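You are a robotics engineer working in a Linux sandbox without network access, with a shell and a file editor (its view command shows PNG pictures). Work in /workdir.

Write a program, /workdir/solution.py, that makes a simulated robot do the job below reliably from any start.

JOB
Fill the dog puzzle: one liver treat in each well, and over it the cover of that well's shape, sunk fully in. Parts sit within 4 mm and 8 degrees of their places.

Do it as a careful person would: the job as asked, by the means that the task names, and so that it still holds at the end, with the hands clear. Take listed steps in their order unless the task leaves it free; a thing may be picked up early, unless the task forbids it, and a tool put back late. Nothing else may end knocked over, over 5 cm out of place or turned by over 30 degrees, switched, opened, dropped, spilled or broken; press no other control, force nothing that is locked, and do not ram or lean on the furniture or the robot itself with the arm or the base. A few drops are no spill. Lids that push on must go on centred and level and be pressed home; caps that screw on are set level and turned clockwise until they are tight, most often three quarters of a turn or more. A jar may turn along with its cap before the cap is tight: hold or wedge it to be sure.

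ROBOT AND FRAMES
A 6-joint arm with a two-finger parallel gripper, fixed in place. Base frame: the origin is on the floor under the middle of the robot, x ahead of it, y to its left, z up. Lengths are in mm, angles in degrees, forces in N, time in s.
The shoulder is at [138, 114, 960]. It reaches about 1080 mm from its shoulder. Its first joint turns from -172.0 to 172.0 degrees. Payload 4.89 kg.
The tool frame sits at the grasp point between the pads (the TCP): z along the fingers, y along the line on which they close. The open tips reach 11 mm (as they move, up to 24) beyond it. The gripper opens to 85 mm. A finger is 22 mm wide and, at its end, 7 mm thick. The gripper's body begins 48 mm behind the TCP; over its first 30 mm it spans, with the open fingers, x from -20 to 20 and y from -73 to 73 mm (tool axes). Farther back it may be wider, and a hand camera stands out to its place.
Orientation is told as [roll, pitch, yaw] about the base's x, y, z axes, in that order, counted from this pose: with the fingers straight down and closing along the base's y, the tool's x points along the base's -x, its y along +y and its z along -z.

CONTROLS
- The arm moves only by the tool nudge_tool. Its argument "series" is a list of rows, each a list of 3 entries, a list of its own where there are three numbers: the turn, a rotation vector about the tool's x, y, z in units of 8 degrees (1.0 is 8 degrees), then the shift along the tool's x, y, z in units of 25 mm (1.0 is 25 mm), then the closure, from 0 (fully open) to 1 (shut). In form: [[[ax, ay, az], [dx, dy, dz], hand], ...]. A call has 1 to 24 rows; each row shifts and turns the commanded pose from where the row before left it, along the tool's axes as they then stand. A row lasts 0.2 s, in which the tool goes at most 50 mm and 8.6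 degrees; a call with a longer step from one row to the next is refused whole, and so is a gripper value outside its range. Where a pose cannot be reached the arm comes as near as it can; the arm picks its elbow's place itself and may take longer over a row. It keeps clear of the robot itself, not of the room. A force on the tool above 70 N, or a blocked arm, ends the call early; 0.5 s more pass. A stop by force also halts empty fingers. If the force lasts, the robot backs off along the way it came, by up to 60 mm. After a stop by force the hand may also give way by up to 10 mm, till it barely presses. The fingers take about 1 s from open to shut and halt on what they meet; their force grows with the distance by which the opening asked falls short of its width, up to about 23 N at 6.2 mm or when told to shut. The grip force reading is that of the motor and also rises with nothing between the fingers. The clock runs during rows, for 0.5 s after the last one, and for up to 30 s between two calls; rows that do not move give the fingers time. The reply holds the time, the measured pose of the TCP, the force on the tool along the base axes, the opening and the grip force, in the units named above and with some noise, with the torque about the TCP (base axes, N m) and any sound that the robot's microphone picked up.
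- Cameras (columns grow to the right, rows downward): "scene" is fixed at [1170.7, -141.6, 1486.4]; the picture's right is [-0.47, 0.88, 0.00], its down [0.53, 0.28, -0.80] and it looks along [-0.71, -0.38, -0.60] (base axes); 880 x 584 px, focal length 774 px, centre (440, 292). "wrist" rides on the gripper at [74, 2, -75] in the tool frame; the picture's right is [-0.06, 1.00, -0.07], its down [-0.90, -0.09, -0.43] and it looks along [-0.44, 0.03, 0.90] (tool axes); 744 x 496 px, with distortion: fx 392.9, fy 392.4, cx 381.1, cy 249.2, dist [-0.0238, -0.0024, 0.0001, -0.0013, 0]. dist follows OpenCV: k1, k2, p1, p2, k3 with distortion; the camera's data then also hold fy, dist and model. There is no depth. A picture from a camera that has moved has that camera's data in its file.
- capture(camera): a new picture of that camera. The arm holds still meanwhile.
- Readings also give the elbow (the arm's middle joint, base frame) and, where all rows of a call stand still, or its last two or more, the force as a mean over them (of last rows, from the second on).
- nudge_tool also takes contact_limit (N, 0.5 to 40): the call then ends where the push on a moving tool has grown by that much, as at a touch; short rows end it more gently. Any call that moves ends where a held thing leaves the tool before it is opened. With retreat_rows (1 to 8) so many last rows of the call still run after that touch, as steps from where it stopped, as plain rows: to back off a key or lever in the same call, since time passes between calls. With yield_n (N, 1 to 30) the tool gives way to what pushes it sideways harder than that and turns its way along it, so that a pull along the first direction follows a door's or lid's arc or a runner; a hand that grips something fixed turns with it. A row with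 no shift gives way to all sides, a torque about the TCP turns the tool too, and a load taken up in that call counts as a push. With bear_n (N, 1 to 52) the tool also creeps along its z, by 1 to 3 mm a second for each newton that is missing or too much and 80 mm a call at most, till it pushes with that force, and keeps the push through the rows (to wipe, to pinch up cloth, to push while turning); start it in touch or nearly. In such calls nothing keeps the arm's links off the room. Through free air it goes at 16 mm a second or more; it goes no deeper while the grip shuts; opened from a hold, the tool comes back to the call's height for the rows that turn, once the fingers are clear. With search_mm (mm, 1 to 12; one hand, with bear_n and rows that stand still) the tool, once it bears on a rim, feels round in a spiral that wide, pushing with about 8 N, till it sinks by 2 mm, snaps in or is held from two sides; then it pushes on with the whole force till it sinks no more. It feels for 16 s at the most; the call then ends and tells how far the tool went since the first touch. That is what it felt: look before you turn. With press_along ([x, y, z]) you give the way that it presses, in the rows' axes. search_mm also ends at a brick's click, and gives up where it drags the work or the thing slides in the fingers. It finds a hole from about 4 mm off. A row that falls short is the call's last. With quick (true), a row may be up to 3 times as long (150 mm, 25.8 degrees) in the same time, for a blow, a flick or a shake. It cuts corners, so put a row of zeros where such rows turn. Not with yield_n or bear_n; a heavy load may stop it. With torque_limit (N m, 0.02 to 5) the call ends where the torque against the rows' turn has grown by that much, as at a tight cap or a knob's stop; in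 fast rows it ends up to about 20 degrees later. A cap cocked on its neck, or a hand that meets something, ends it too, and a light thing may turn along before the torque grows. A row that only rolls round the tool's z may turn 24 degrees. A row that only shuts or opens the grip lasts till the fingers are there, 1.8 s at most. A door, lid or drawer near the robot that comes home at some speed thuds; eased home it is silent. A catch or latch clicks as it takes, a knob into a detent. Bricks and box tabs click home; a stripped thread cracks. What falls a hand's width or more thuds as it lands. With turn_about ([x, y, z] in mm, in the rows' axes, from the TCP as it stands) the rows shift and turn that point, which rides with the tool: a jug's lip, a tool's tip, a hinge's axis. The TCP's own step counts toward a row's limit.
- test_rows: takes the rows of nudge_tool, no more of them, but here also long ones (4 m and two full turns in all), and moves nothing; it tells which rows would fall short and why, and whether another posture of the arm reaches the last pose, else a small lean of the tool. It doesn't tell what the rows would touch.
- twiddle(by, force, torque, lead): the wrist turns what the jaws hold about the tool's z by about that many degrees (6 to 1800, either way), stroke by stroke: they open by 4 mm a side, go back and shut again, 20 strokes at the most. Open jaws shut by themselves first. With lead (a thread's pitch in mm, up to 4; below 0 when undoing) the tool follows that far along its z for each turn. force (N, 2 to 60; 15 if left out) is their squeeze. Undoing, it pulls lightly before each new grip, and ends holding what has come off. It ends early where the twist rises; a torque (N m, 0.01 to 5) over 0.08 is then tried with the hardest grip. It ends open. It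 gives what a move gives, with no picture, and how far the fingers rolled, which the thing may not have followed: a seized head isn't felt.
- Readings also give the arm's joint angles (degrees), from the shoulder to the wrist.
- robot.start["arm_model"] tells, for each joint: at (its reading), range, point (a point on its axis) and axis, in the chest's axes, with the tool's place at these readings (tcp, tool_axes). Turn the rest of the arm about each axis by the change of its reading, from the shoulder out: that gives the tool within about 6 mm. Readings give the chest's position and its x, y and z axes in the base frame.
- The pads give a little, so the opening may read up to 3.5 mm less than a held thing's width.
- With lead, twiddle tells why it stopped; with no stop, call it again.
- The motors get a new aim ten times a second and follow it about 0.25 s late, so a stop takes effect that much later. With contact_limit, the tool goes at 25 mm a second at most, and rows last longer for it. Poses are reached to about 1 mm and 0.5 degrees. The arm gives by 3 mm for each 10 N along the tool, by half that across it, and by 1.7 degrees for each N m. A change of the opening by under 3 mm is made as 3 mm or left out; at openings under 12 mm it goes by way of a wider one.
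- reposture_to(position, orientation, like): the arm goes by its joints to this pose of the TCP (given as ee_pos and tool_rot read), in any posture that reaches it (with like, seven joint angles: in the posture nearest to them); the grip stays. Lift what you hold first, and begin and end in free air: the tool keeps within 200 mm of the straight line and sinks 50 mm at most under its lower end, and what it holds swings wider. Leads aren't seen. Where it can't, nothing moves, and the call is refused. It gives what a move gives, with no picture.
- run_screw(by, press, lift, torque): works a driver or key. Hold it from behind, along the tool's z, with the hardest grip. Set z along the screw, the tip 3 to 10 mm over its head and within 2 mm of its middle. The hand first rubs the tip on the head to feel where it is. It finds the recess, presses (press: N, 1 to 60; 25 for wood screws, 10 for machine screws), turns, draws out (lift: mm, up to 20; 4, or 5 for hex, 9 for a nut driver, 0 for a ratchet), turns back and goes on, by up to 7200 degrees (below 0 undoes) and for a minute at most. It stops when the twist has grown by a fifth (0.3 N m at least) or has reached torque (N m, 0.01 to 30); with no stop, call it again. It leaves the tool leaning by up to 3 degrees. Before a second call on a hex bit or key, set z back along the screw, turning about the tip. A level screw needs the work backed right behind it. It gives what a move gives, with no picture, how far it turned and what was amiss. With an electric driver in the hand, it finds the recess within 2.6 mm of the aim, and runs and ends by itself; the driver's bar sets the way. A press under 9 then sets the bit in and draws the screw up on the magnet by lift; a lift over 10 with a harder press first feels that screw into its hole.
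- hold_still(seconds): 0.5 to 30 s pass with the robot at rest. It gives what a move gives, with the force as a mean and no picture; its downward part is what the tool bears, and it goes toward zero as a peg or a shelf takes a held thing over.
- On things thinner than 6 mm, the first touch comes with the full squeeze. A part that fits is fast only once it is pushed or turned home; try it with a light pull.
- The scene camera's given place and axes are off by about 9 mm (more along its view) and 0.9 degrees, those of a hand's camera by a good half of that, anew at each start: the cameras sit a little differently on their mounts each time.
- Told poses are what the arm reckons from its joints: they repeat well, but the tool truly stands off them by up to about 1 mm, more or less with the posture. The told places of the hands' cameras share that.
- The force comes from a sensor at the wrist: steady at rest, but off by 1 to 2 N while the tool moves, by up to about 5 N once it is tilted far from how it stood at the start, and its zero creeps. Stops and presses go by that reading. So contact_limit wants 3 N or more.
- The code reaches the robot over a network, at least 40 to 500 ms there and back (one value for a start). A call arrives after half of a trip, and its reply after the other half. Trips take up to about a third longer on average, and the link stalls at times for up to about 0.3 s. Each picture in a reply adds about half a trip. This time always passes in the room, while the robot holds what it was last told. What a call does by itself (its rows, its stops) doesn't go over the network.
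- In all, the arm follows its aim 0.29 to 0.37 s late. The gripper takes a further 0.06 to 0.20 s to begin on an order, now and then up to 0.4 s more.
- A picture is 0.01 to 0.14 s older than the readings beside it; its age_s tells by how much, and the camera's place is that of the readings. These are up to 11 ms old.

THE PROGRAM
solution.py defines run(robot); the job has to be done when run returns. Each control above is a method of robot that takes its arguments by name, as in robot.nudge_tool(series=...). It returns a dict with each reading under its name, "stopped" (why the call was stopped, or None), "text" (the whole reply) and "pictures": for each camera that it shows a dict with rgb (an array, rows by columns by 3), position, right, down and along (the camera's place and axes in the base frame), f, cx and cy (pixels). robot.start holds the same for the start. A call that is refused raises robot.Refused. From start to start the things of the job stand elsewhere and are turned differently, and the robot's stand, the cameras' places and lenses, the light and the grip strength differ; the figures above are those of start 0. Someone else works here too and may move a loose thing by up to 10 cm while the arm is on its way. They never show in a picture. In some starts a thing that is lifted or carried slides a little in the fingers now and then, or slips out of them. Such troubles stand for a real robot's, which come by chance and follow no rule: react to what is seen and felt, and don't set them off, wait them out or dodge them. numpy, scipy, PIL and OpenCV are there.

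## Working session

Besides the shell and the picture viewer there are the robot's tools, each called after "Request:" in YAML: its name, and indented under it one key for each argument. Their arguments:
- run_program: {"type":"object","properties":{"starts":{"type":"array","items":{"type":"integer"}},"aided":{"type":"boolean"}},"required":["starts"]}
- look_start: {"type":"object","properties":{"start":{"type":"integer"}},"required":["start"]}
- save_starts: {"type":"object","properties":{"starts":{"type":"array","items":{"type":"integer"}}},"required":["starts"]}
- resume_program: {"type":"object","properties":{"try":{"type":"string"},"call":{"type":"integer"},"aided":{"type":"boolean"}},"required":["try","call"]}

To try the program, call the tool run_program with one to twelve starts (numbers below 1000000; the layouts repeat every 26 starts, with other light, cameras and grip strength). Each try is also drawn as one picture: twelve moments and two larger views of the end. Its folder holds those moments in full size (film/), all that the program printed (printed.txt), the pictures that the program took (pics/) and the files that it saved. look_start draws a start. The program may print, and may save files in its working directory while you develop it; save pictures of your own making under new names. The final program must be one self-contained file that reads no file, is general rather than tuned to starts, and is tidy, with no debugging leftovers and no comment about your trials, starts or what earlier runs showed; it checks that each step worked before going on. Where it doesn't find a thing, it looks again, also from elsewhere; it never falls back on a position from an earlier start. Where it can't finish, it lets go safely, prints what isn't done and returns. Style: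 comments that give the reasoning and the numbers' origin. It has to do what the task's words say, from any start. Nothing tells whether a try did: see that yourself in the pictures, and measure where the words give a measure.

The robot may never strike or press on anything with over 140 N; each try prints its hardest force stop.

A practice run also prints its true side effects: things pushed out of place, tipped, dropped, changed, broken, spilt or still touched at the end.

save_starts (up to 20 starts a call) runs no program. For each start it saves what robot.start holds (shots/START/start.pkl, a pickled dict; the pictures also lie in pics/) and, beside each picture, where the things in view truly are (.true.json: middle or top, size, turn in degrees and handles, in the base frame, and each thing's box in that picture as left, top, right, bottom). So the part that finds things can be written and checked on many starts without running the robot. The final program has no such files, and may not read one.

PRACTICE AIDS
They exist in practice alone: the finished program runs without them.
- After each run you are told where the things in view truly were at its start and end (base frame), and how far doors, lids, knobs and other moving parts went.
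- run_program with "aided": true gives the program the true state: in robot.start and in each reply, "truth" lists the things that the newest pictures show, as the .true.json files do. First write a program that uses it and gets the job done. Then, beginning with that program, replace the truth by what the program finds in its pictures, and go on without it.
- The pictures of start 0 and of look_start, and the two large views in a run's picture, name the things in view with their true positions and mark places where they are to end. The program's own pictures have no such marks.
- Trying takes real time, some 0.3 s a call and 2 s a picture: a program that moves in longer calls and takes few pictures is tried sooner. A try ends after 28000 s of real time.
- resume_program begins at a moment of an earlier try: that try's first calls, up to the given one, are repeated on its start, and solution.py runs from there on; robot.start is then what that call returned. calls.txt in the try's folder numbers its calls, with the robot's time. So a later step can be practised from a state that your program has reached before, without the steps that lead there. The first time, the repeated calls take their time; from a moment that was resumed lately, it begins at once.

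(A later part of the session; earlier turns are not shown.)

View /workdir/pics/m0.png

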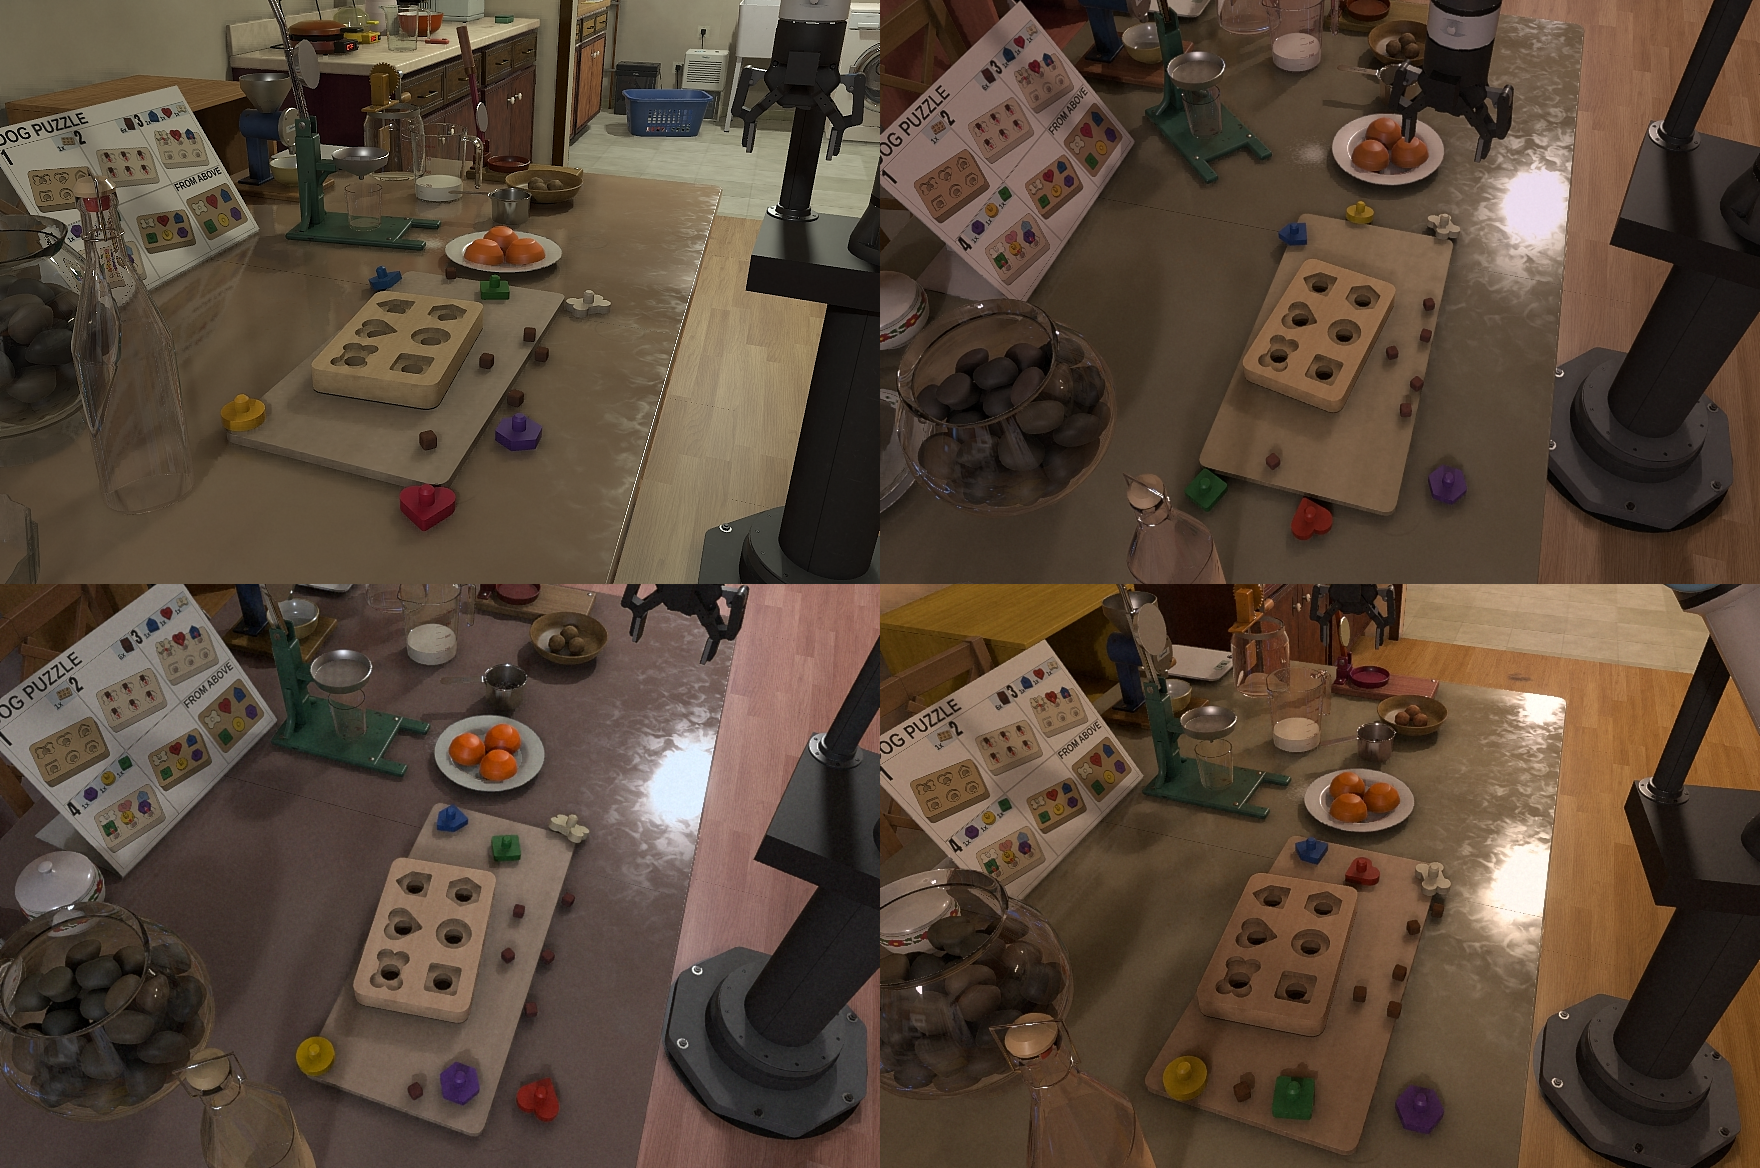

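View /workdir/pics/m2.png

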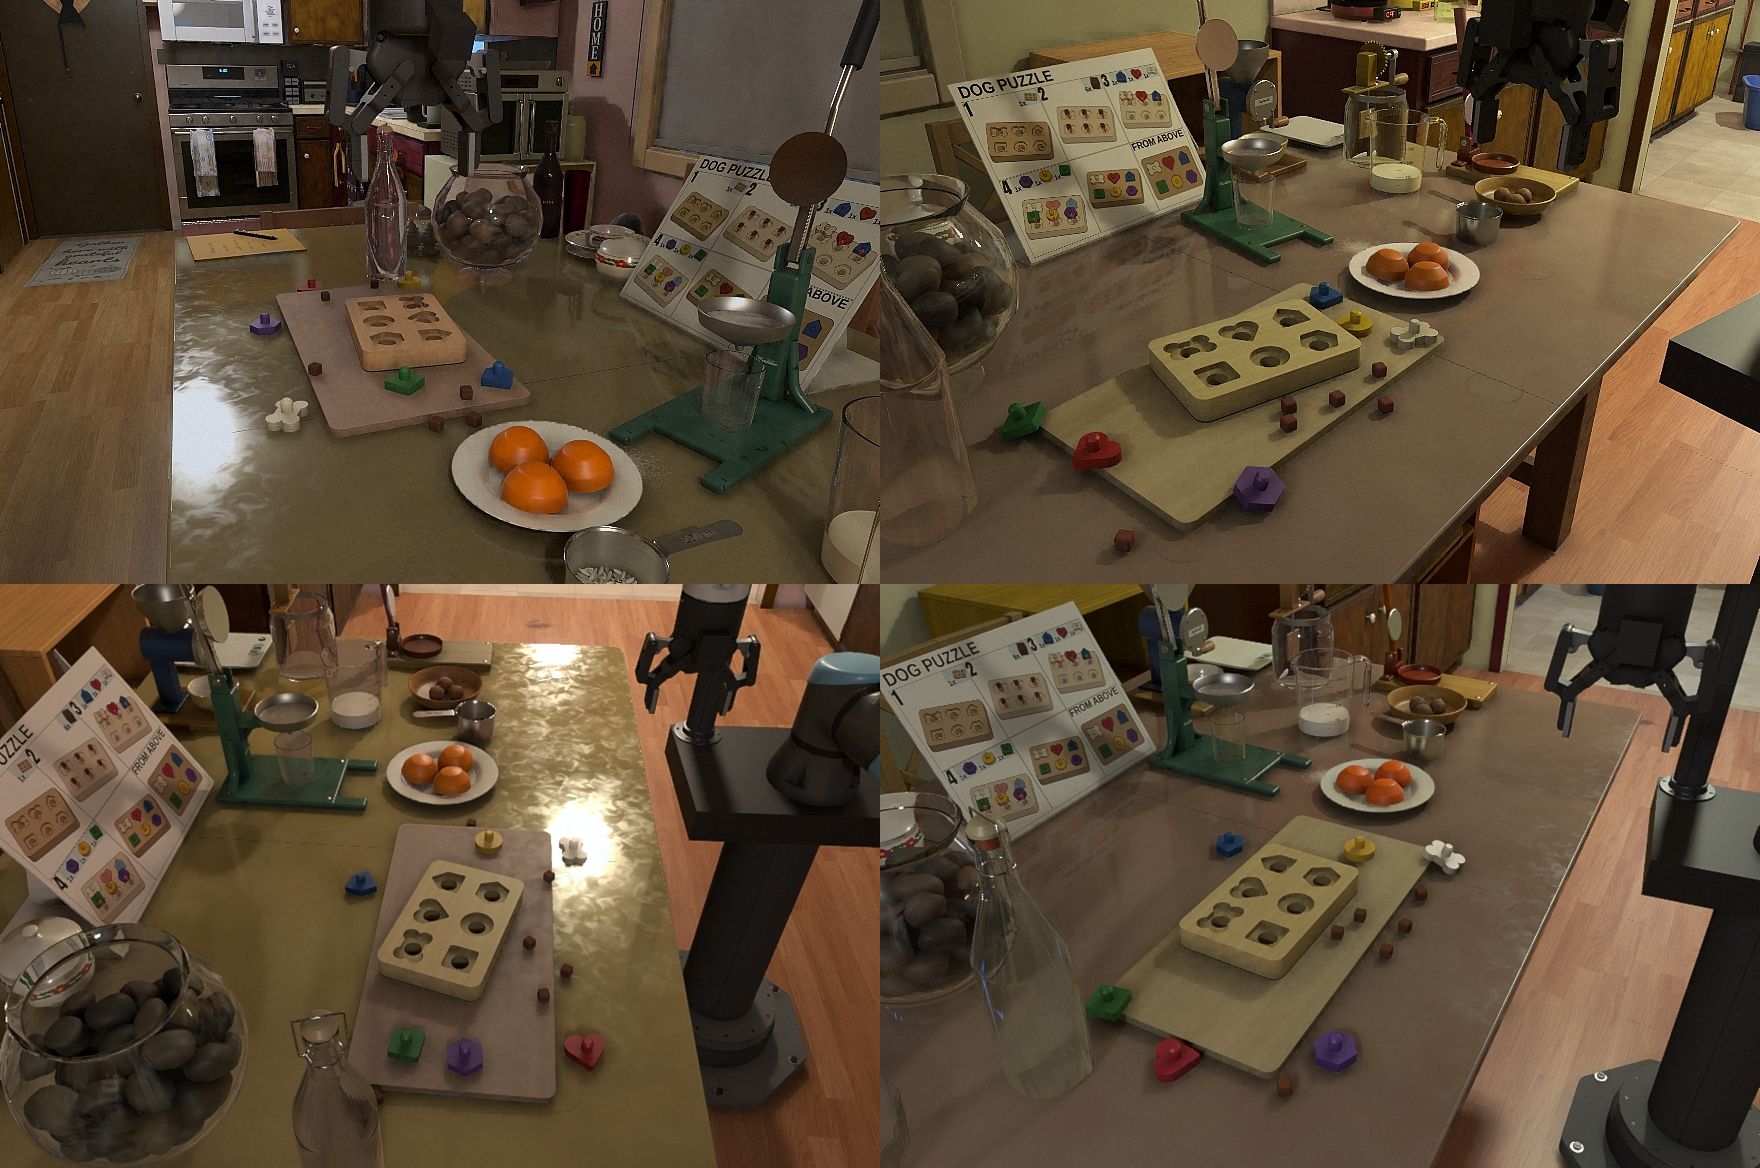

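```bash
cd /workdir && python3 -c "
import cv2,numpy as np
a=cv2.imread('shots/0/pics/000_scene.png')[20:280,10:300]
b=cv2.imread('shots/3/pics/000_scene.png')[0:290,0:290]
a=cv2.resize(a,None,fx=3,fy=3,interpolation=cv2.INTER_CUBIC);b=cv2.resize(b,(780,780),interpolation=cv2.INTER_CUBIC)
cv2.imwrite('pics/leaf.png',np.clip(np.hstack([a,b])*1.5,0,255).astype(np.uint8))
"
```

```text
(no output)
```

View /workdir/pics/leaf.png

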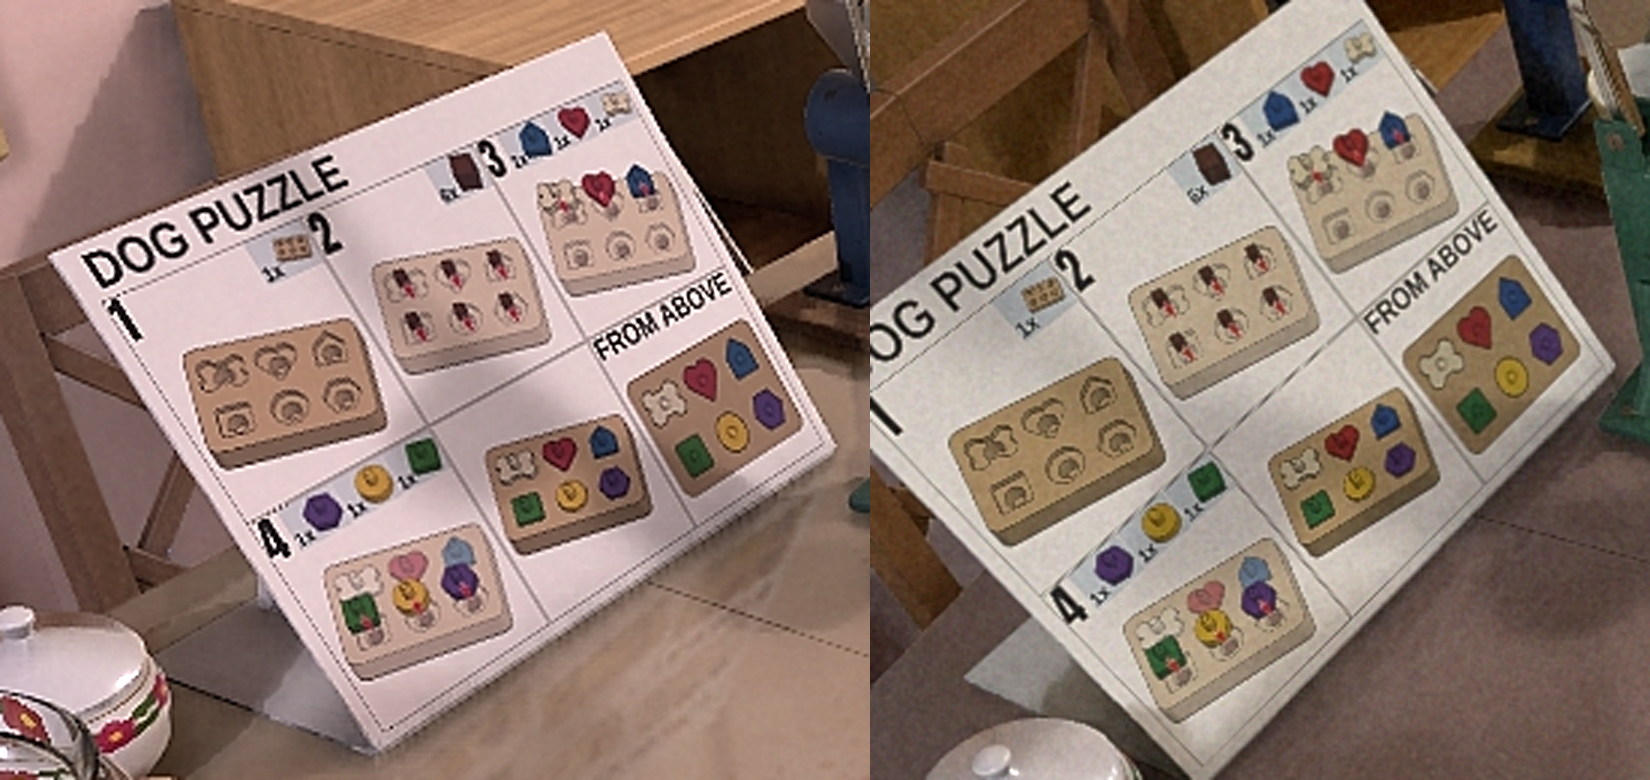

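```bash
cd /workdir && cat > motion0.py <<'EOF'
import numpy as np, pickle, json
from scipy.spatial.transform import Rotation as Rot
R0=np.diag([-1.,1,-1])
def pose(r):
    return np.array(r['ee_pos'],float), Rot.from_euler('xyz',r['tool_rot'],degrees=True).as_matrix()@R0
def down(yaw,tilt=0):
    return Rot.from_euler('z',yaw,degrees=True).as_matrix()@Rot.from_euler('y',tilt,degrees=True).as_matrix()@R0
class Arm:
    def __init__(s,robot):
        s.r=robot; s.last=robot.start; s.hand=0.; s.log=[]
    def go(s,p,R,step=40,hand=None,**kw):
        if hand is not None: s.hand=hand
        p0,Ra=pose(s.last); p=np.array(p,float)
        rv=Rot.from_matrix(Ra.T@R).as_rotvec()
        n=int(max(1,np.ceil(np.linalg.norm(p-p0)/step),np.ceil(np.degrees(np.linalg.norm(rv))/8)))
        rows=[];Rc=Ra
        for i in range(n):
            rows.append([list(np.degrees(rv)/n/8),list(Rc.T@(p-p0)/n/25),s.hand])
            Rc=Rc@Rot.from_rotvec(rv/n).as_matrix()
        for i in range(0,n,24):
            s.last=s.r.nudge_tool(series=rows[i:i+24],**kw)
        q,Rq=pose(s.last)
        print('go',np.round(p,1),'err',np.round(q-p,2),np.round(np.degrees(Rot.from_matrix(Rq@R.T).as_rotvec()),2),s.last['stopped'],s.last['clock'],s.last['ft_force'],s.last['opening'],s.last['joint angles'],list(s.last.get('pictures',{})))
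        return s.last
    def grip(s,h,n=1):
        s.hand=h
        s.last=s.r.nudge_tool(series=[[[0,0,0],[0,0,0],h]]*n)
        print('grip',h,s.last['opening'],s.last['gripper_force'],s.last['clock'],s.last['ee_pos'],s.last['ft_force'])
    def snap(s,tag='',cam='wrist'):
        r=s.r.capture(camera=cam); r=dict(r); r['tag']=tag; r['last']={k:v for k,v in s.last.items() if k!='pictures'}; s.log.append(r); return r
    def save(s):
        pickle.dump(s.log,open('log.pkl','wb'))
EOF
cat motion0.py > solution.py; cat >> solution.py <<'EOF'
def run(robot):
    a=Arm(robot)
    T=robot.start['truth']; print(T)
    if isinstance(T,dict): T=T.get('things',T)
    if isinstance(T,dict): T=sum([v['things'] if isinstance(v,dict) else v for v in T.values()],[])
    pz=[t for t in T if t['name']=='dog puzzle'][0]
    c=np.array(pz['centre']); c[2]=pz['foot_top_z'][1]
    p0,Ra=pose(robot.start); w=robot.start['pictures']['wrist']
    ct=Ra.T@(w['position']-p0); al=Ra.T@w['along']
    def view(tg,d,yaw,tilt,tag):
        R=down(yaw,tilt); a.go(tg-R@(ct+al*d),R); r=a.snap(tag); return r
    r=view(c,400,0,0,'o'); print(r['text']); print(r.keys()); print(a.last['text'])
    view(c,400,-90,25,'o')
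    view(c,260,-90,25,'p')
    view(c,260,-90,0,'p')
    view(c,260,-180,0,'p')
    view(c,260,-180,25,'p')
    view(c,260,-90,-10,'p')
    view(c,260,0,0,'p')
    view(c,260,0,25,'p')
    view(c,260,80,0,'p')
    view(c,260,0,0,'p')
    yaw=np.radians(pz['yaw']); Rz=Rot.from_euler('z',yaw).as_matrix()
    for i in (-80,0,80):
        for j in (-40,40):
            view(c+Rz@[i,j,0],160,-90,20,'well')
    for t in T:
        if 'cover' in t['name'] and not any(l['tag']==t['name'] for l in a.log):
            q=np.array(t['centre'])
            view(q,175,-90,20,t['name'])
            view(q,185,-45,0,t['name'])
            view(q,185,-135,0,t['name'])
    a.snap('scene','scene')
    a.save()
EOF
```

```text
(no output)
```

Request:
run_program:
  starts: [0]
  aided: true

```text
start 0: the program ran to its end; ended at 111 s after 71 calls; force stops 0; side effects: none; picture: runs/003_start0/film.png
truly, at the start (base frame, mm): dog puzzle middle [459.0, -620.0, 791.0], turned -176.0 degrees; liver treat middle [733.0, -516.0, 770.0], turned 49.0 degrees; liver treat middle [402.0, -485.0, 782.0], turned -93.0 degrees; liver treat middle [659.0, -642.0, 782.0], turned -118.0 degrees; liver treat middle [506.0, -432.0, 770.0], turned -144.0 degrees; liver treat middle [210.0, -562.0, 770.0], turned -70.0 degrees; liver treat middle [381.0, -510.0, 782.0], turned -36.0 degrees; bone cover middle [279.0, -395.0, 777.0], turned 47.0 degrees; heart cover middle [643.0, -405.0, 777.0], turned 94.0 degrees; house cover middle [462.0, -753.0, 777.0], turned -176.0 degrees; square cover middle [695.0, -730.0, 785.0], turned 96.0 degrees; round cover middle [247.0, -631.0, 790.0], turned -27.0 degrees; hexagon cover middle [727.0, -447.0, 777.0], turned 24.0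 degrees
truly, at the end (base frame, mm): dog puzzle middle [459.0, -620.0, 791.0], turned -176.0 degrees; liver treat middle [733.0, -516.0, 770.0], turned 49.0 degrees; liver treat middle [402.0, -485.0, 782.0], turned -93.0 degrees; liver treat middle [659.0, -642.0, 782.0], turned -118.0 degrees; liver treat middle [506.0, -432.0, 770.0], turned -144.0 degrees; liver treat middle [381.0, -510.0, 782.0], turned -36.0 degrees; bone cover middle [279.0, -395.0, 777.0], turned 47.0 degrees; heart cover middle [643.0, -405.0, 777.0], turned 94.0 degrees; house cover middle [462.0, -753.0, 777.0], turned -176.0 degrees; square cover middle [695.0, -730.0, 785.0], turned 96.0 degrees; hexagon cover middle [727.0, -447.0, 777.0], turned 24.0 degrees; glass water bottle middle [853.0, -706.0, 925.0], turned -106.0 degrees; treat board middle [467.0, -585.0, 767.0], turned 180.0 degrees; wire bail middle [853.0, -706.0, 1082.0], turned to 0.0 degrees (shut 0.0, open 115.0); bottle stopper middle [853.0, -706.0, 1087.0], turned -106.0 degrees; pine cone middle [991.0, -751.0, 800.0], turned -84.0 degrees
truly, parts that move: wire bail turns from 0 (shut) to 115 (open) degrees: 0 at the start, 0 to 0 on the way, 0 at the end
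-0.14 -0.    0.1 ] None 56.9 [0.5, -0.1, -0.2] 85.1 [-79.5, 6.2, 0.0, 127.9, 134.2, 90.0, -34.6] []
go [ 277.8 -385.2  867.6] err [-0.45  0.03  0.04] [0. 0. 0.] None 60.9 [0.6, -0.7, 0.2] 85.1 [-78.2, 5.5, 0.0, 128.8, 134.3, 90.0, 56.8] []
go [ 635.5 -431.3  854.2] err [ 0.16  0.35 -0.02] [ 0.3   0.37 -0.16] None 64.4 [-1.1, -0.4, -0.3] 85.1 [-51.7, 45.4, 0.0, 66.9, 96.0, 77.8, 36.7] []
go [ 633.2 -406.2  867.6] err [-0.33 -0.05  0.44] [-0.07 -0.5   0.2 ] None 67.4 [0.3, 0.0, -0.2] 85.1 [-46.5, 35.7, 0.0, 84.3, 120.4, 89.7, -1.6] []
go [ 641.8 -395.2  867.6] err [ 0.15  0.23 -0.26] [-0.14  0.14 -0.4 ] None 71.4 [0.4, -0.5, 0.1] 85.1 [-45.1, 36.0, 0.0, 83.7, 119.8, 90.2, 90.3] []
go [ 454.5 -779.3  854.2] err [21.76 44.05  0.08] [-2.37  0.77 -5.07] None 75.2 [-0.9, -0.2, 0.3] 85.1 [-71.4, 77.3, 0.0, 3.8, 64.7, 83.7, 22.8] []
go [ 452.2 -754.2  867.6] err [-0.03 -0.35  0.04] [0.28 0.   0.2 ] None 78.2 [0.8, 0.1, -0.4] 85.1 [-71.6, 57.2, 0.0, 44.6, 101.5, 89.9, -26.8] []
go [ 460.8 -743.2  867.6] err [0.15 0.53 0.64] [-0.   -0.14 -0.1 ] None 82.2 [0.0, -0.6, 0.0] 85.1 [-70.8, 55.8, 0.0, 47.3, 103.1, 89.8, 64.3] []
go [ 687.5 -756.3  862.2] err [-141.64    9.75    2.58] [-12.35   4.73 -27.7 ] None 84.6 [-0.5, -0.7, -0.2] 85.1 [-66.8, 78.1, 0.0, 2.1, 74.5, 85.5, 51.1] []
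go [ 685.2 -731.2  875.6] err [-133.33  -13.15  -10.36] [  6.8    2.42 -69.25] None 86.4 [-0.6, -1.0, 0.1] 85.1 [-66.3, 78.5, 0.0, 1.2, 74.4, 85.8, 47.8] []
go [ 693.8 -720.2  875.6] err [-130.75  -20.97   -9.16] [ 5.34 -2.72 18.73] None 88.1 [-0.2, -0.6, 0.0] 85.1 [-65.5, 78.5, 0.0, 1.2, 75.2, 86.0, 50.5] []
go [ 239.5 -657.3  867.2] err [-0.54 -0.15 -0.92] [ 0.3  -0.19  0.13] None 91.5 [-0.8, -0.6, 0.1] 85.1 [-86.6, 43.3, 0.0, 67.9, 90.9, 88.7, 3.0] []
go [ 237.2 -632.2  880.6] err [ 0.67 -0.25  0.24] [-0.14  0.   -0.1 ] None 94.5 [-0.5, -0.3, -0.4] 85.1 [-86.1, 29.6, 0.0, 92.3, 122.0, 90.0, -41.0] []
go [ 245.8 -621.2  880.6] err [-0.45 -0.07  0.24] [-0.    0.28  0.2 ] None 98.4 [-0.4, -0.7, 0.1] 85.1 [-85.2, 28.6, 0.0, 93.8, 122.4, 90.2, 49.6] []
go [ 719.5 -473.3  854.2] err [ 0.76 -0.35  1.88] [-0.2  -0.28 -0.  ] None 102.7 [-1.3, -0.8, -0.1] 85.1 [-49.1, 60.0, 0.0, 39.1, 84.1, 77.0, 39.2] []
go [ 717.2 -448.2  867.6] err [-0.43 -0.75  0.94] [ 0.28 -0.   -0.2 ] None 105.7 [0.1, -0.6, 0.2] 85.1 [-44.1, 48.1, 0.0, 61.8, 109.7, 89.8, 1.1] []
go [ 725.8 -437.2  867.6] err [ 0.55  0.53 -0.26] [ 0.   -0.14  0.2 ] None 109.7 [-0.8, -0.5, -0.1] 85.1 [-43.0, 48.2, 0.0, 61.9, 110.1, 89.9, 91.8] []
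```

```bash
cd /workdir && ls runs/003_start0 runs/003_start0/pics | head -30; cut -c1-260 runs/003_start0/printed.txt | head -48; python3 -c "
import pickle,cv2,numpy as np
L=pickle.load(open('runs/003_start0/log.pkl','rb'))
ims=[l['pictures']['wrist']['rgb'][...,::-1] for l in L if 'wrist' in l['pictures']]
print([l['tag'] for l in L])
cv2.imwrite('pics/a.png',np.vstack([np.hstack([ims[0],ims[1]]),np.hstack([ims[2],ims[4]])]))
cv2.imwrite('pics/b.png',np.vstack([np.hstack([ims[11],ims[12]]),np.hstack([ims[15],ims[16]])]))
"
```

```text
runs/003_start0:
calls.txt
film
film.png
log.pkl
pics
printed.txt
solution.py

runs/003_start0/pics:
000_scene.json
000_scene.png
000_wrist.json
000_wrist.png
002_wrist.json
002_wrist.png
005_wrist.json
005_wrist.png
007_wrist.json
007_wrist.png
009_wrist.json
009_wrist.png
012_wrist.json
012_wrist.png
015_wrist.json
015_wrist.png
017_wrist.json
017_wrist.png
020_wrist.json
020_wrist.png
[{'name': 'dog puzzle', 'centre': [459.0, -620.0, 791.0], 'size': [257.0, 171.0, 35.0], 'yaw': -176.0, 'tilt': 0, 'foot_top_z': [773.0, 809.0]}, {'name': 'liver treat', 'centre': [733.0, -516.0, 770.0], 'size': [17.0, 17.0, 17.0], 'yaw': 49.0, 'tilt': 0, 'foot
go [ 358.9 -634.9 1092.8] err [-0.53 -0.81 -0.58] [ 0.2 -0.1 -0.1] None 3.4 [-0.3, -0.4, -0.1] 85.1 [-75.9, 27.7, 0.0, 62.5, 90.1, 89.9, -75.8] []
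taken
dict_keys(['stopped', 'text', 'taken', 'truth', 'pictures', 'tag', 'last'])
clock: 3.4
ee_pos: [358.4, -635.7, 1092.2]
tool_rot: [0.2, -0.1, -0.1]
ft_force: [-0.3, -0.4, -0.1]
torque: [0.06, -0.03, -0.01]
opening: 85.1
gripper_force: 0.1
joint angles: [-75.9, 27.7, 0.0, 62.5, 90.1, 89.9, -75.8]
elbow: [114.9, -189.9, 1335.9]
joints allow a turn about the tool's z of: [250.0, -100.0]
chest position: [-0.0, -0.1, 960.1]
chest axes: [[1.0, -0.0001, 0.0], [0.0001, 1.0, 0.0], [0.0, 0.0, 1.0]]
go [ 444.1 -649.2 1108.5] err [-21.21   5.43  -5.29] [-5.31 -5.03 22.24] None 7.0 [-0.5, -0.4, 0.7] 85.1 [-71.8, 58.8, 0.0, 3.1, 42.8, 87.7, -5.3] []
go [ 448.7 -651.6  968.6] err [-0.33  0.26  0.23] [ 0.    0.36 -0.13] None 9.5 [-1.4, -0.6, -0.1] 85.1 [-71.8, 56.9, 0.0, 27.7, 60.6, 82.6, 16.9] []
go [ 448.7 -581.2  967. ] err [-0.43  0.17  0.24] [-0.1 -0.6 -0.1] None 11.9 [-0.2, -0.1, 0.1] 85.1 [-67.5, 29.8, 0.0, 78.0, 108.1, 89.5, 22.6] []
go [ 497.8 -609.7  967. ] err [ 0.47 -0.27 -0.26] [0.1 0.5 0.1] None 15.8 [0.0, -0.3, 0.3] 85.1 [-64.4, 37.5, 0.0, 65.5, 102.7, 90.4, 115.5] []
go [ 427.4 -609.7  968.6] err [-0.84 -0.37  0.23] [-0.27 -0.1   0.17] None 18.2 [0.0, 0.3, -0.1] 85.1 [-78.2, 27.0, 0.0, 87.2, 119.9, 65.5, 102.8] []
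go [ 448.7 -554.3  957.8] err [ 0.97 -0.37 -0.32] [ 0.3 -0.  -0.1] None 22.1 [0.0, -0.4, 0.2] 85.1 [-64.8, 24.6, 0.0, 90.5, 123.8, 94.1, 25.0] []
go [ 420.2 -630.3  967. ] err [-0.27  0.97 -0.06] [-0.1 -0.3  0.1] None 26.1 [-0.1, 0.1, 0.3] 85.1 [-71.0, 33.4, 0.0, 72.3, 105.9, 89.7, -71.0] []
go [ 490.6 -630.3  968.6] err [-0.16 -0.93 -0.57] [-0.09  0.   -0.06] None 28.5 [1.0, -1.1, -0.3] 85.1 [-59.2, 50.1, 0.0, 43.1, 79.8, 111.3, -56.5] []
go [ 462.4 -660.   967. ] err [0.03 0.52 0.74] [ 0.02  0.1  -0.2 ] None 32.2 [0.5, 0.0, 0.3] 85.1 [-68.6, 40.5, 0.0, 60.2, 100.7, 90.1, -148.4] []
go [ 420.2 -630.3  967. ] err [-0.67 -0.53 -0.36] [0.1 0.  0.3] None 35.8 [0.1, -0.1, 0.1] 85.1 [-71.0, 33.7, 0.0, 71.7, 105.4, 90.0, -71.2] []
go [ 529.1 -602.4  871.3] err [ 0.24 -0.08 -0.21] [-0.2   0.19 -0.23] None 39.8 [-0.9, -0.3, 0.1] 85.1 [-64.9, 53.4, 0.0, 48.9, 84.2, 81.8, 24.1] []
go [ 534.6 -682.2  871.3] err [ 0.06 -0.27 -0.41] [ 0.3  -0.19  0.33] None 42.0 [-0.6, -0.3, 0.0] 85.1 [-66.8, 73.6, 0.0, 9.0, 63.9, 82.1, 21.5] []
go [ 449.3 -608.   871.3] err [-0.15  0.   -0.31] [-0.1  0.  -0.1] None 44.2 [-0.1, -0.7, 0.0] 85.1 [-70.3, 47.3, 0.0, 60.1, 88.5, 83.4, 18.7] []
go [ 454.8 -687.8  871.3] err [-0.13  0.61 -0.31] [ 0.    0.09 -0.07] None 46.4 [-0.6, -0.6, -0.1] 85.1 [-71.7, 60.7, 0.0, 34.8, 76.3, 83.9, 17.3] []
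go [ 369.4 -613.6  871.3] err [0.25 0.38 0.69] [-0.1  0.  -0.2] None 48.6 [-0.2, -1.0, 0.0] 85.1 [-76.2, 42.8, 0.0, 67.9, 91.3, 85.3, 13.2] []
go [ 375.  -693.4  871.3] err [ 0.87 -0.41 -0.31] [ 0.1   0.19 -0.03] None 50.8 [-0.4, -0.7, 0.1] 85.1 [-77.0, 55.1, 0.0, 45.3, 80.8, 85.7, 12.3] []
go [ 271.5 -421.3  854.2] err [-0.94 -0.05 -0.62] [-0.1  -0.19  0.13] None 53.9 [-0.3, -0.7, 0.0] 85.1 [-81.6, 18.1, 0.0, 111.3, 109.7, 87.1, 7.7] []
go [ 269.2 -396.2  867.6] err [ 0.37 -0.45  0.54] [-0.14 -0.    0.1 ] None 56.9 [0.5, -0.1, -0.2] 85.1 [-79.5, 6.2, 0.0, 127.9, 134.2, 90.0, -34.6] []
go [ 277.8 -385.2  867.6] err [-0.45  0.03  0.04] [0. 0. 0.] None 60.9 [0.6, -0.7, 0.2] 85.1 [-78.2, 5.5, 0.0, 128.8, 134.3, 90.0, 56.8] []
go [ 635.5 -431.3  854.2] err [ 0.16  0.35 -0.02] [ 0.3   0.37 -0.16] None 64.4 [-1.1, -0.4, -0.3] 85.1 [-51.7, 45.4, 0.0, 66.9, 96.0, 77.8, 36.7] []
go [ 633.2 -406.2  867.6] err [-0.33 -0.05  0.44] [-0.07 -0.5   0.2 ] None 67.4 [0.3, 0.0, -0.2] 85.1 [-46.5, 35.7, 0.0, 84.3, 120.4, 89.7, -1.6] []
go [ 641.8 -395.2  867.6] err [ 0.15  0.23 -0.26] [-0.14  0.14 -0.4 ] None 71.4 [0.4, -0.5, 0.1] 85.1 [-45.1, 36.0, 0.0, 83.7, 119.8, 90.2, 90.3] []
go [ 454.5 -779.3  854.2] err [21.76 44.05  0.08] [-2.37  0.77 -5.07] None 75.2 [-0.9, -0.2, 0.3] 85.1 [-71.4, 77.3, 0.0, 3.8, 64.7, 83.7, 22.8] []
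go [ 452.2 -754.2  867.6] err [-0.03 -0.35  0.04] [0.28 0.   0.2 ] None 78.2 [0.8, 0.1, -0.4] 85.1 [-71.6, 57.2, 0.0, 44.6, 101.5, 89.9, -26.8] []
go [ 460.8 -743.2  867.6] err [0.15 0.53 0.64] [-0.   -0.14 -0.1 ] None 82.2 [0.0, -0.6, 0.0] 85.1 [-70.8, 55.8, 0.0, 47.3, 103.1, 89.8, 64.3] []
go [ 687.5 -756.3  862.2] err [-141.64    9.75    2.58] [-12.35   4.73 -27.7 ] None 84.6 [-0.5, -0.7, -0.2] 85.1 [-66.8, 78.1, 0.0, 2.1, 74.5, 85.5, 51.1] []
go [ 685.2 -731.2  875.6] err [-133.33  -13.15  -10.36] [  6.8    2.42 -69.25] None 86.4 [-0.6, -1.0, 0.1] 85.1 [-66.3, 78.5, 0.0, 1.2, 74.4, 85.8, 47.8] []
go [ 693.8 -720.2  875.6] err [-130.75  -20.97   -9.16] [ 5.34 -2.72 18.73] None 88.1 [-0.2, -0.6, 0.0] 85.1 [-65.5, 78.5, 0.0, 1.2, 75.2, 86.0, 50.5] []
go [ 239.5 -657.3  867.2] err [-0.54 -0.15 -0.92] [ 0.3  -0.19  0.13] None 91.5 [-0.8, -0.6, 0.1] 85.1 [-86.6, 43.3, 0.0, 67.9, 90.9, 88.7, 3.0] []
go [ 237.2 -632.2  880.6] err [ 0.67 -0.25  0.24] [-0.14  0.   -0.1 ] None 94.5 [-0.5, -0.3, -0.4] 85.1 [-86.1, 29.6, 0.0, 92.3, 122.0, 90.0, -41.0] []
go [ 245.8 -621.2  880.6] err [-0.45 -0.07  0.24] [-0.    0.28  0.2 ] None 98.4 [-0.4, -0.7, 0.1] 85.1 [-85.2, 28.6, 0.0, 93.8, 122.4, 90.2, 49.6] []
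go [ 719.5 -473.3  854.2] err [ 0.76 -0.35  1.88] [-0.2  -0.28 -0.  ] None 102.7 [-1.3, -0.8, -0.1] 85.1 [-49.1, 60.0, 0.0, 39.1, 84.1, 77.0, 39.2] []
['o', 'o', 'p', 'p', 'p', 'p', 'p', 'p', 'p', 'p', 'p', 'well', 'well', 'well', 'well', 'well', 'well', 'bone cover', 'bone cover', 'bone cover', 'heart cover', 'heart cover', 'heart cover', 'house cover', 'house cover', 'house cover', 'square cover', 'square cover', 'square cover', 'round cover', 'round cover', 'round cover', 'hexagon cover', 'hexagon cover', 'hexagon cover', 'scene']
```

View /workdir/pics/a.png

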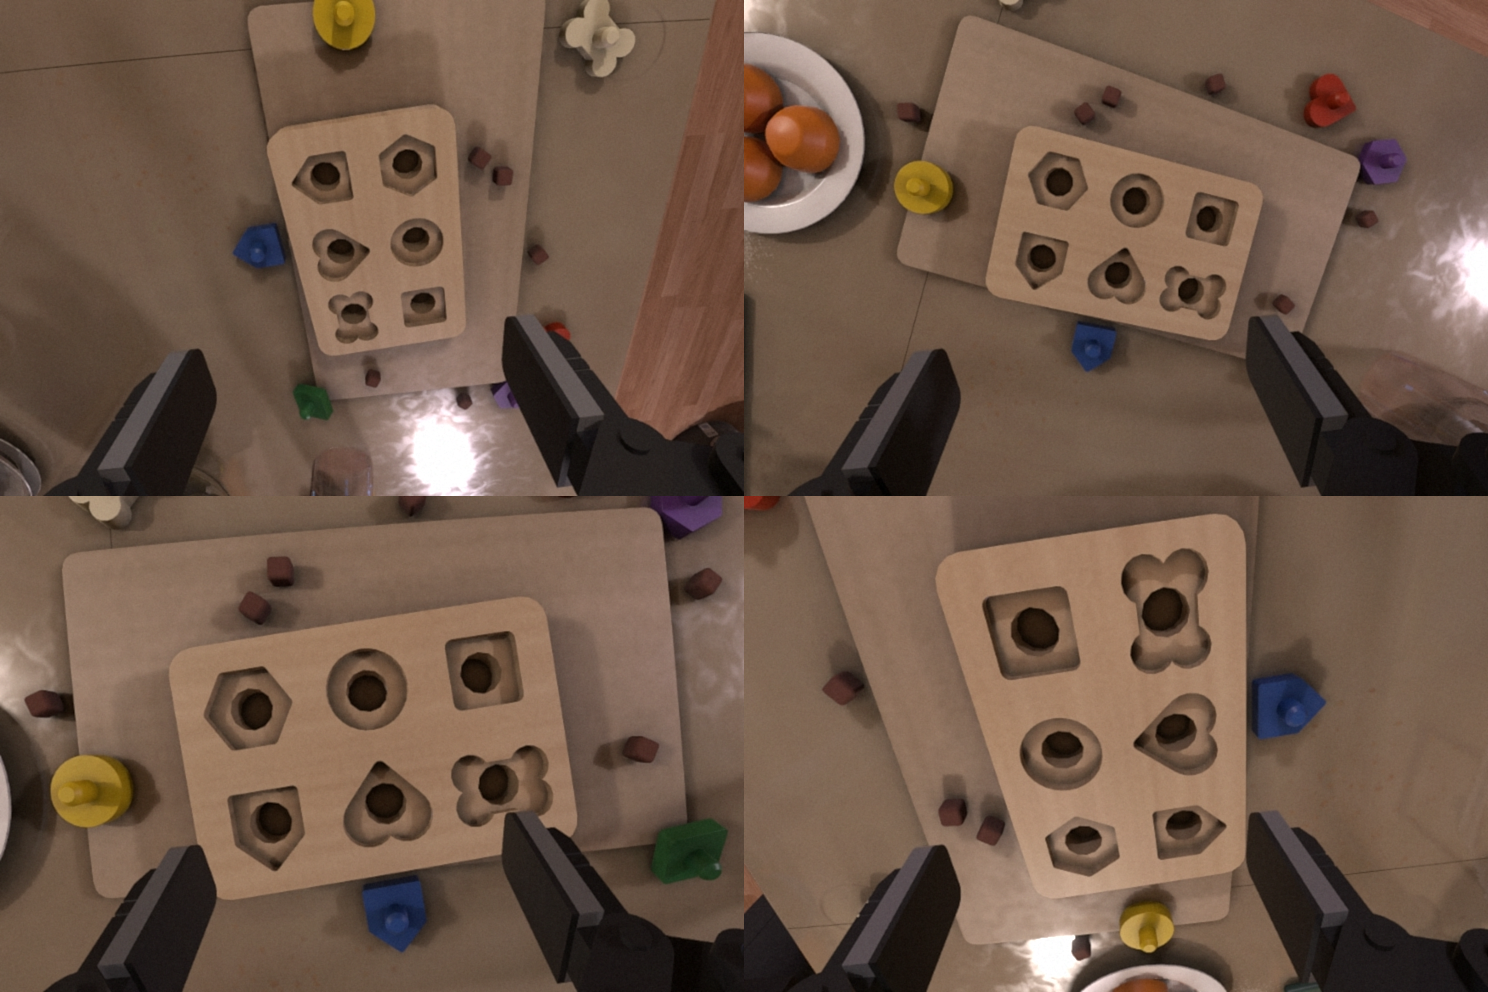

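View /workdir/pics/b.png

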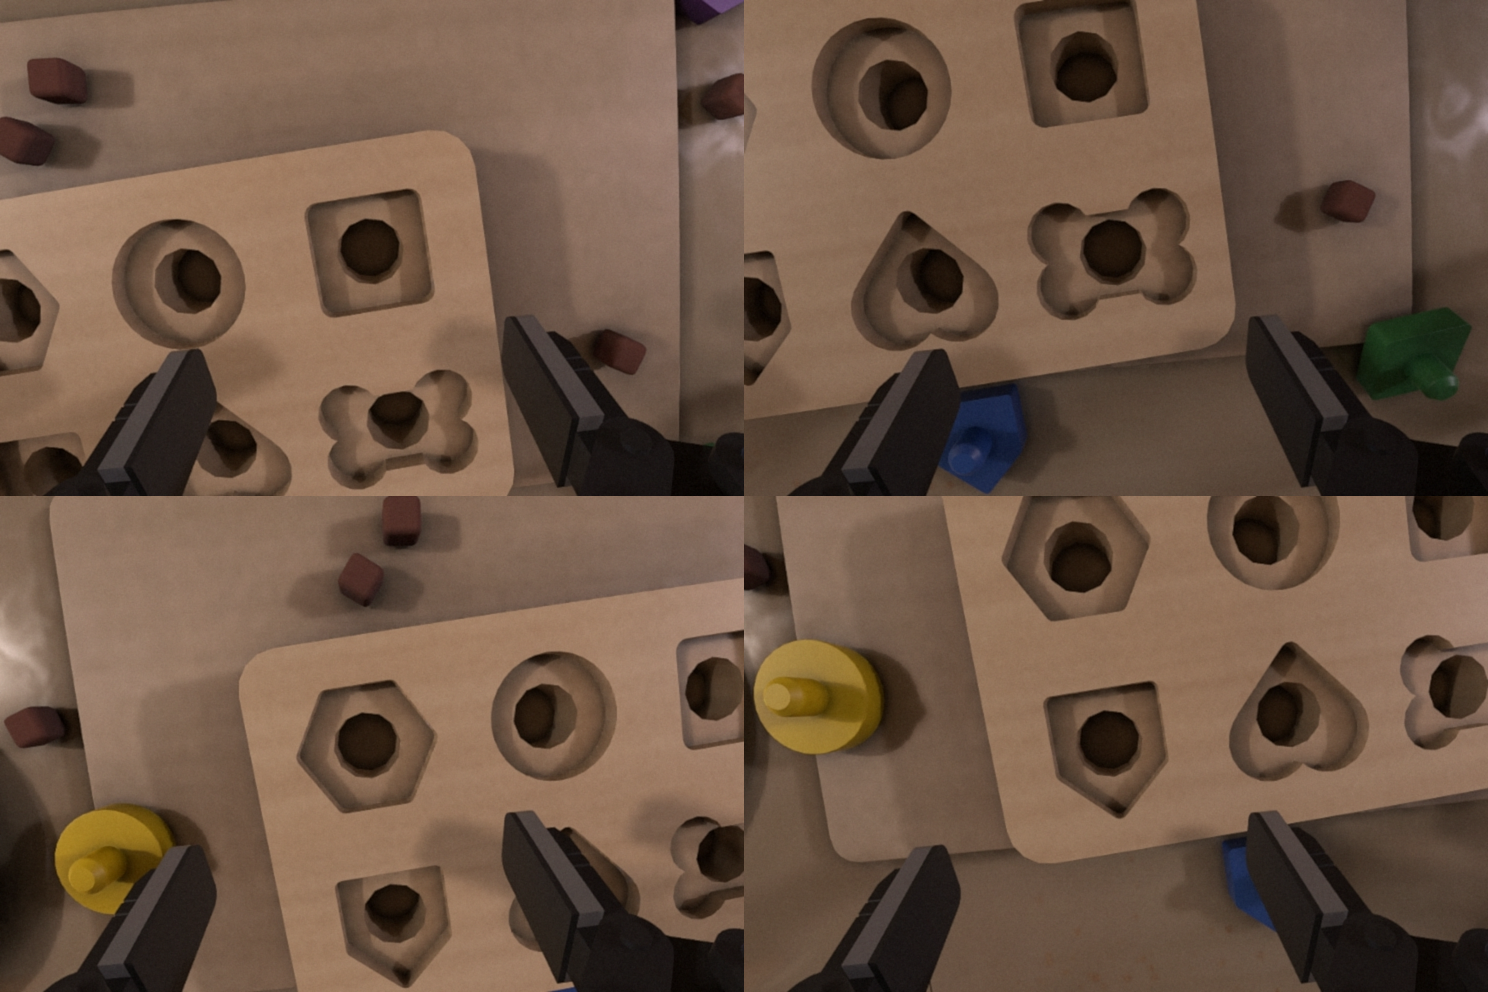

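```bash
cd /workdir && python3 -c "
import pickle,cv2,numpy as np
L=pickle.load(open('runs/003_start0/log.pkl','rb'))
ims=[l['pictures']['wrist']['rgb'][...,::-1] for l in L if 'cover' in l['tag']]
c=[cv2.resize(i[150:350,280:480],None,fx=1.6,fy=1.6,interpolation=cv2.INTER_CUBIC) for i in ims]
k=[0,1,2,4,5]
cv2.imwrite('pics/c.png',np.clip(1.4*np.vstack([np.hstack([c[3*i+j] for i in k]) for j in range(3)]),0,255).astype(np.uint8))
"
```

```text
(no output)
```

View /workdir/pics/c.png

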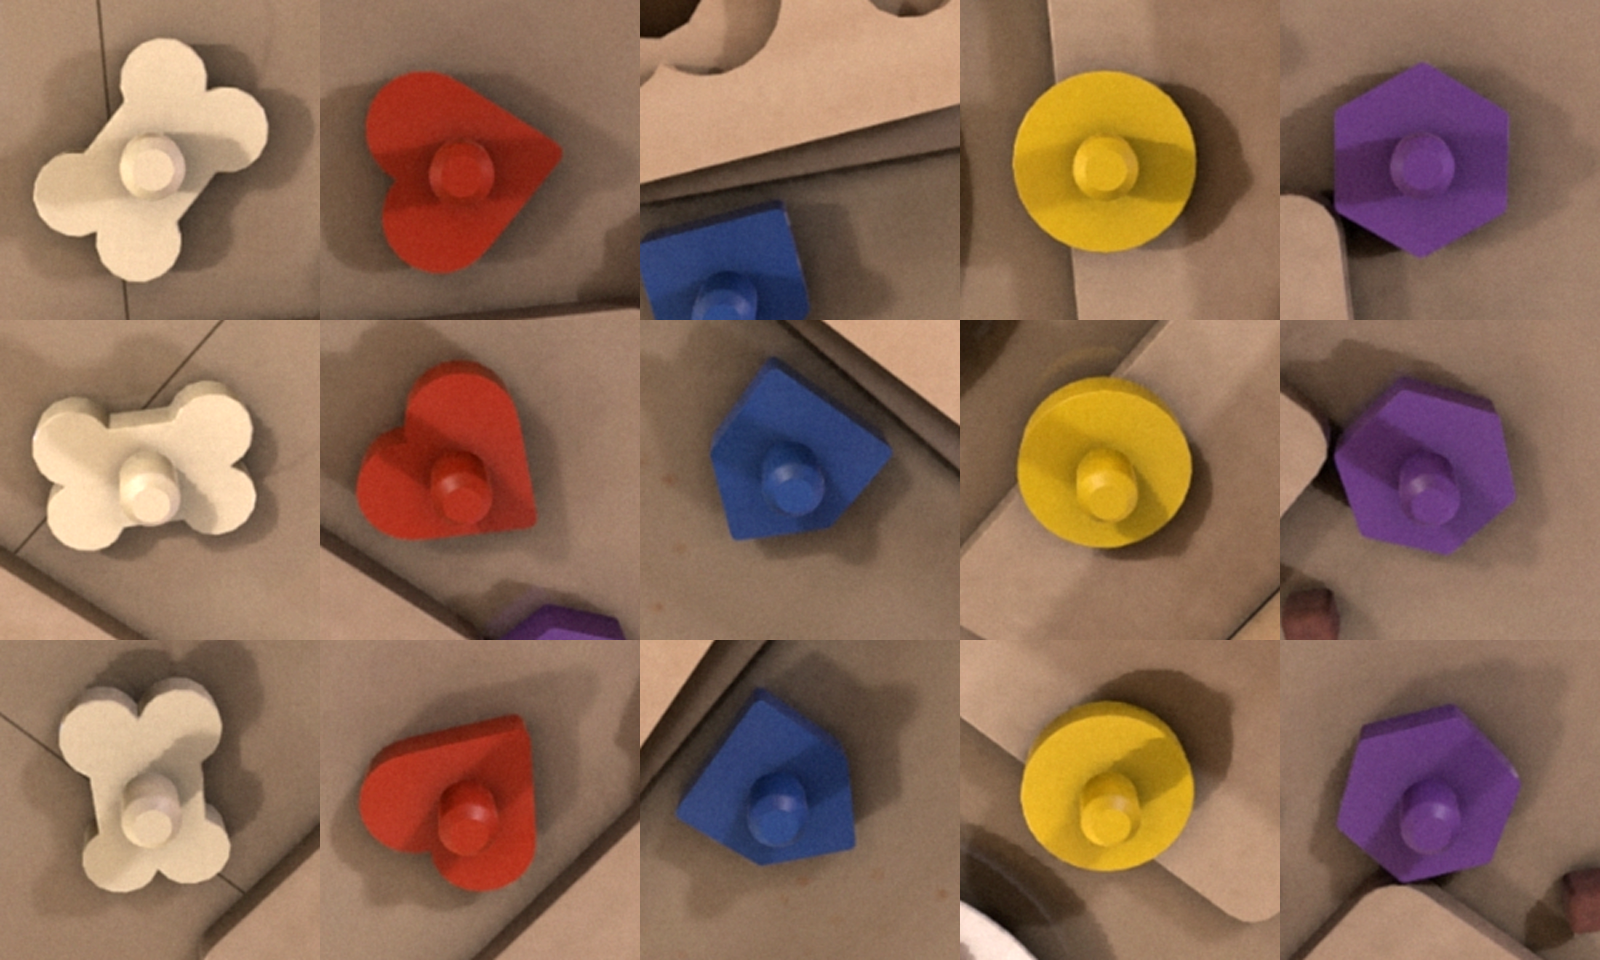

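Request:
save_starts:
  starts: [26,27,28,29,30,31,32,33,34,35,36,37,38,52,53,57,79,83,61,56]

```text
shots/26: start.pkl, pics/000_scene.true.json, pics/000_wrist.true.json
shots/27: start.pkl, pics/000_scene.true.json, pics/000_wrist.true.json
shots/28: start.pkl, pics/000_scene.true.json, pics/000_wrist.true.json
shots/29: start.pkl, pics/000_scene.true.json, pics/000_wrist.true.json
shots/30: start.pkl, pics/000_scene.true.json, pics/000_wrist.true.json
shots/31: start.pkl, pics/000_scene.true.json, pics/000_wrist.true.json
shots/32: start.pkl, pics/000_scene.true.json, pics/000_wrist.true.json
shots/33: start.pkl, pics/000_scene.true.json, pics/000_wrist.true.json
shots/34: start.pkl, pics/000_scene.true.json, pics/000_wrist.true.json
shots/35: start.pkl, pics/000_scene.true.json, pics/000_wrist.true.json
shots/36: start.pkl, pics/000_scene.true.json, pics/000_wrist.true.json
shots/37: start.pkl, pics/000_scene.true.json, pics/000_wrist.true.json
shots/38: start.pkl, pics/000_scene.true.json, pics/000_wrist.true.json
shots/52: start.pkl, pics/000_scene.true.json, pics/000_wrist.true.json
shots/53: start.pkl, pics/000_scene.true.json, pics/000_wrist.true.json
shots/57: start.pkl, pics/000_scene.true.json, pics/000_wrist.true.json
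shots/79: start.pkl, pics/000_scene.true.json, pics/000_wrist.true.json
shots/83: start.pkl, pics/000_scene.true.json, pics/000_wrist.true.json
shots/61: start.pkl, pics/000_scene.true.json, pics/000_wrist.true.json
shots/56: start.pkl, pics/000_scene.true.json, pics/000_wrist.true.json
```

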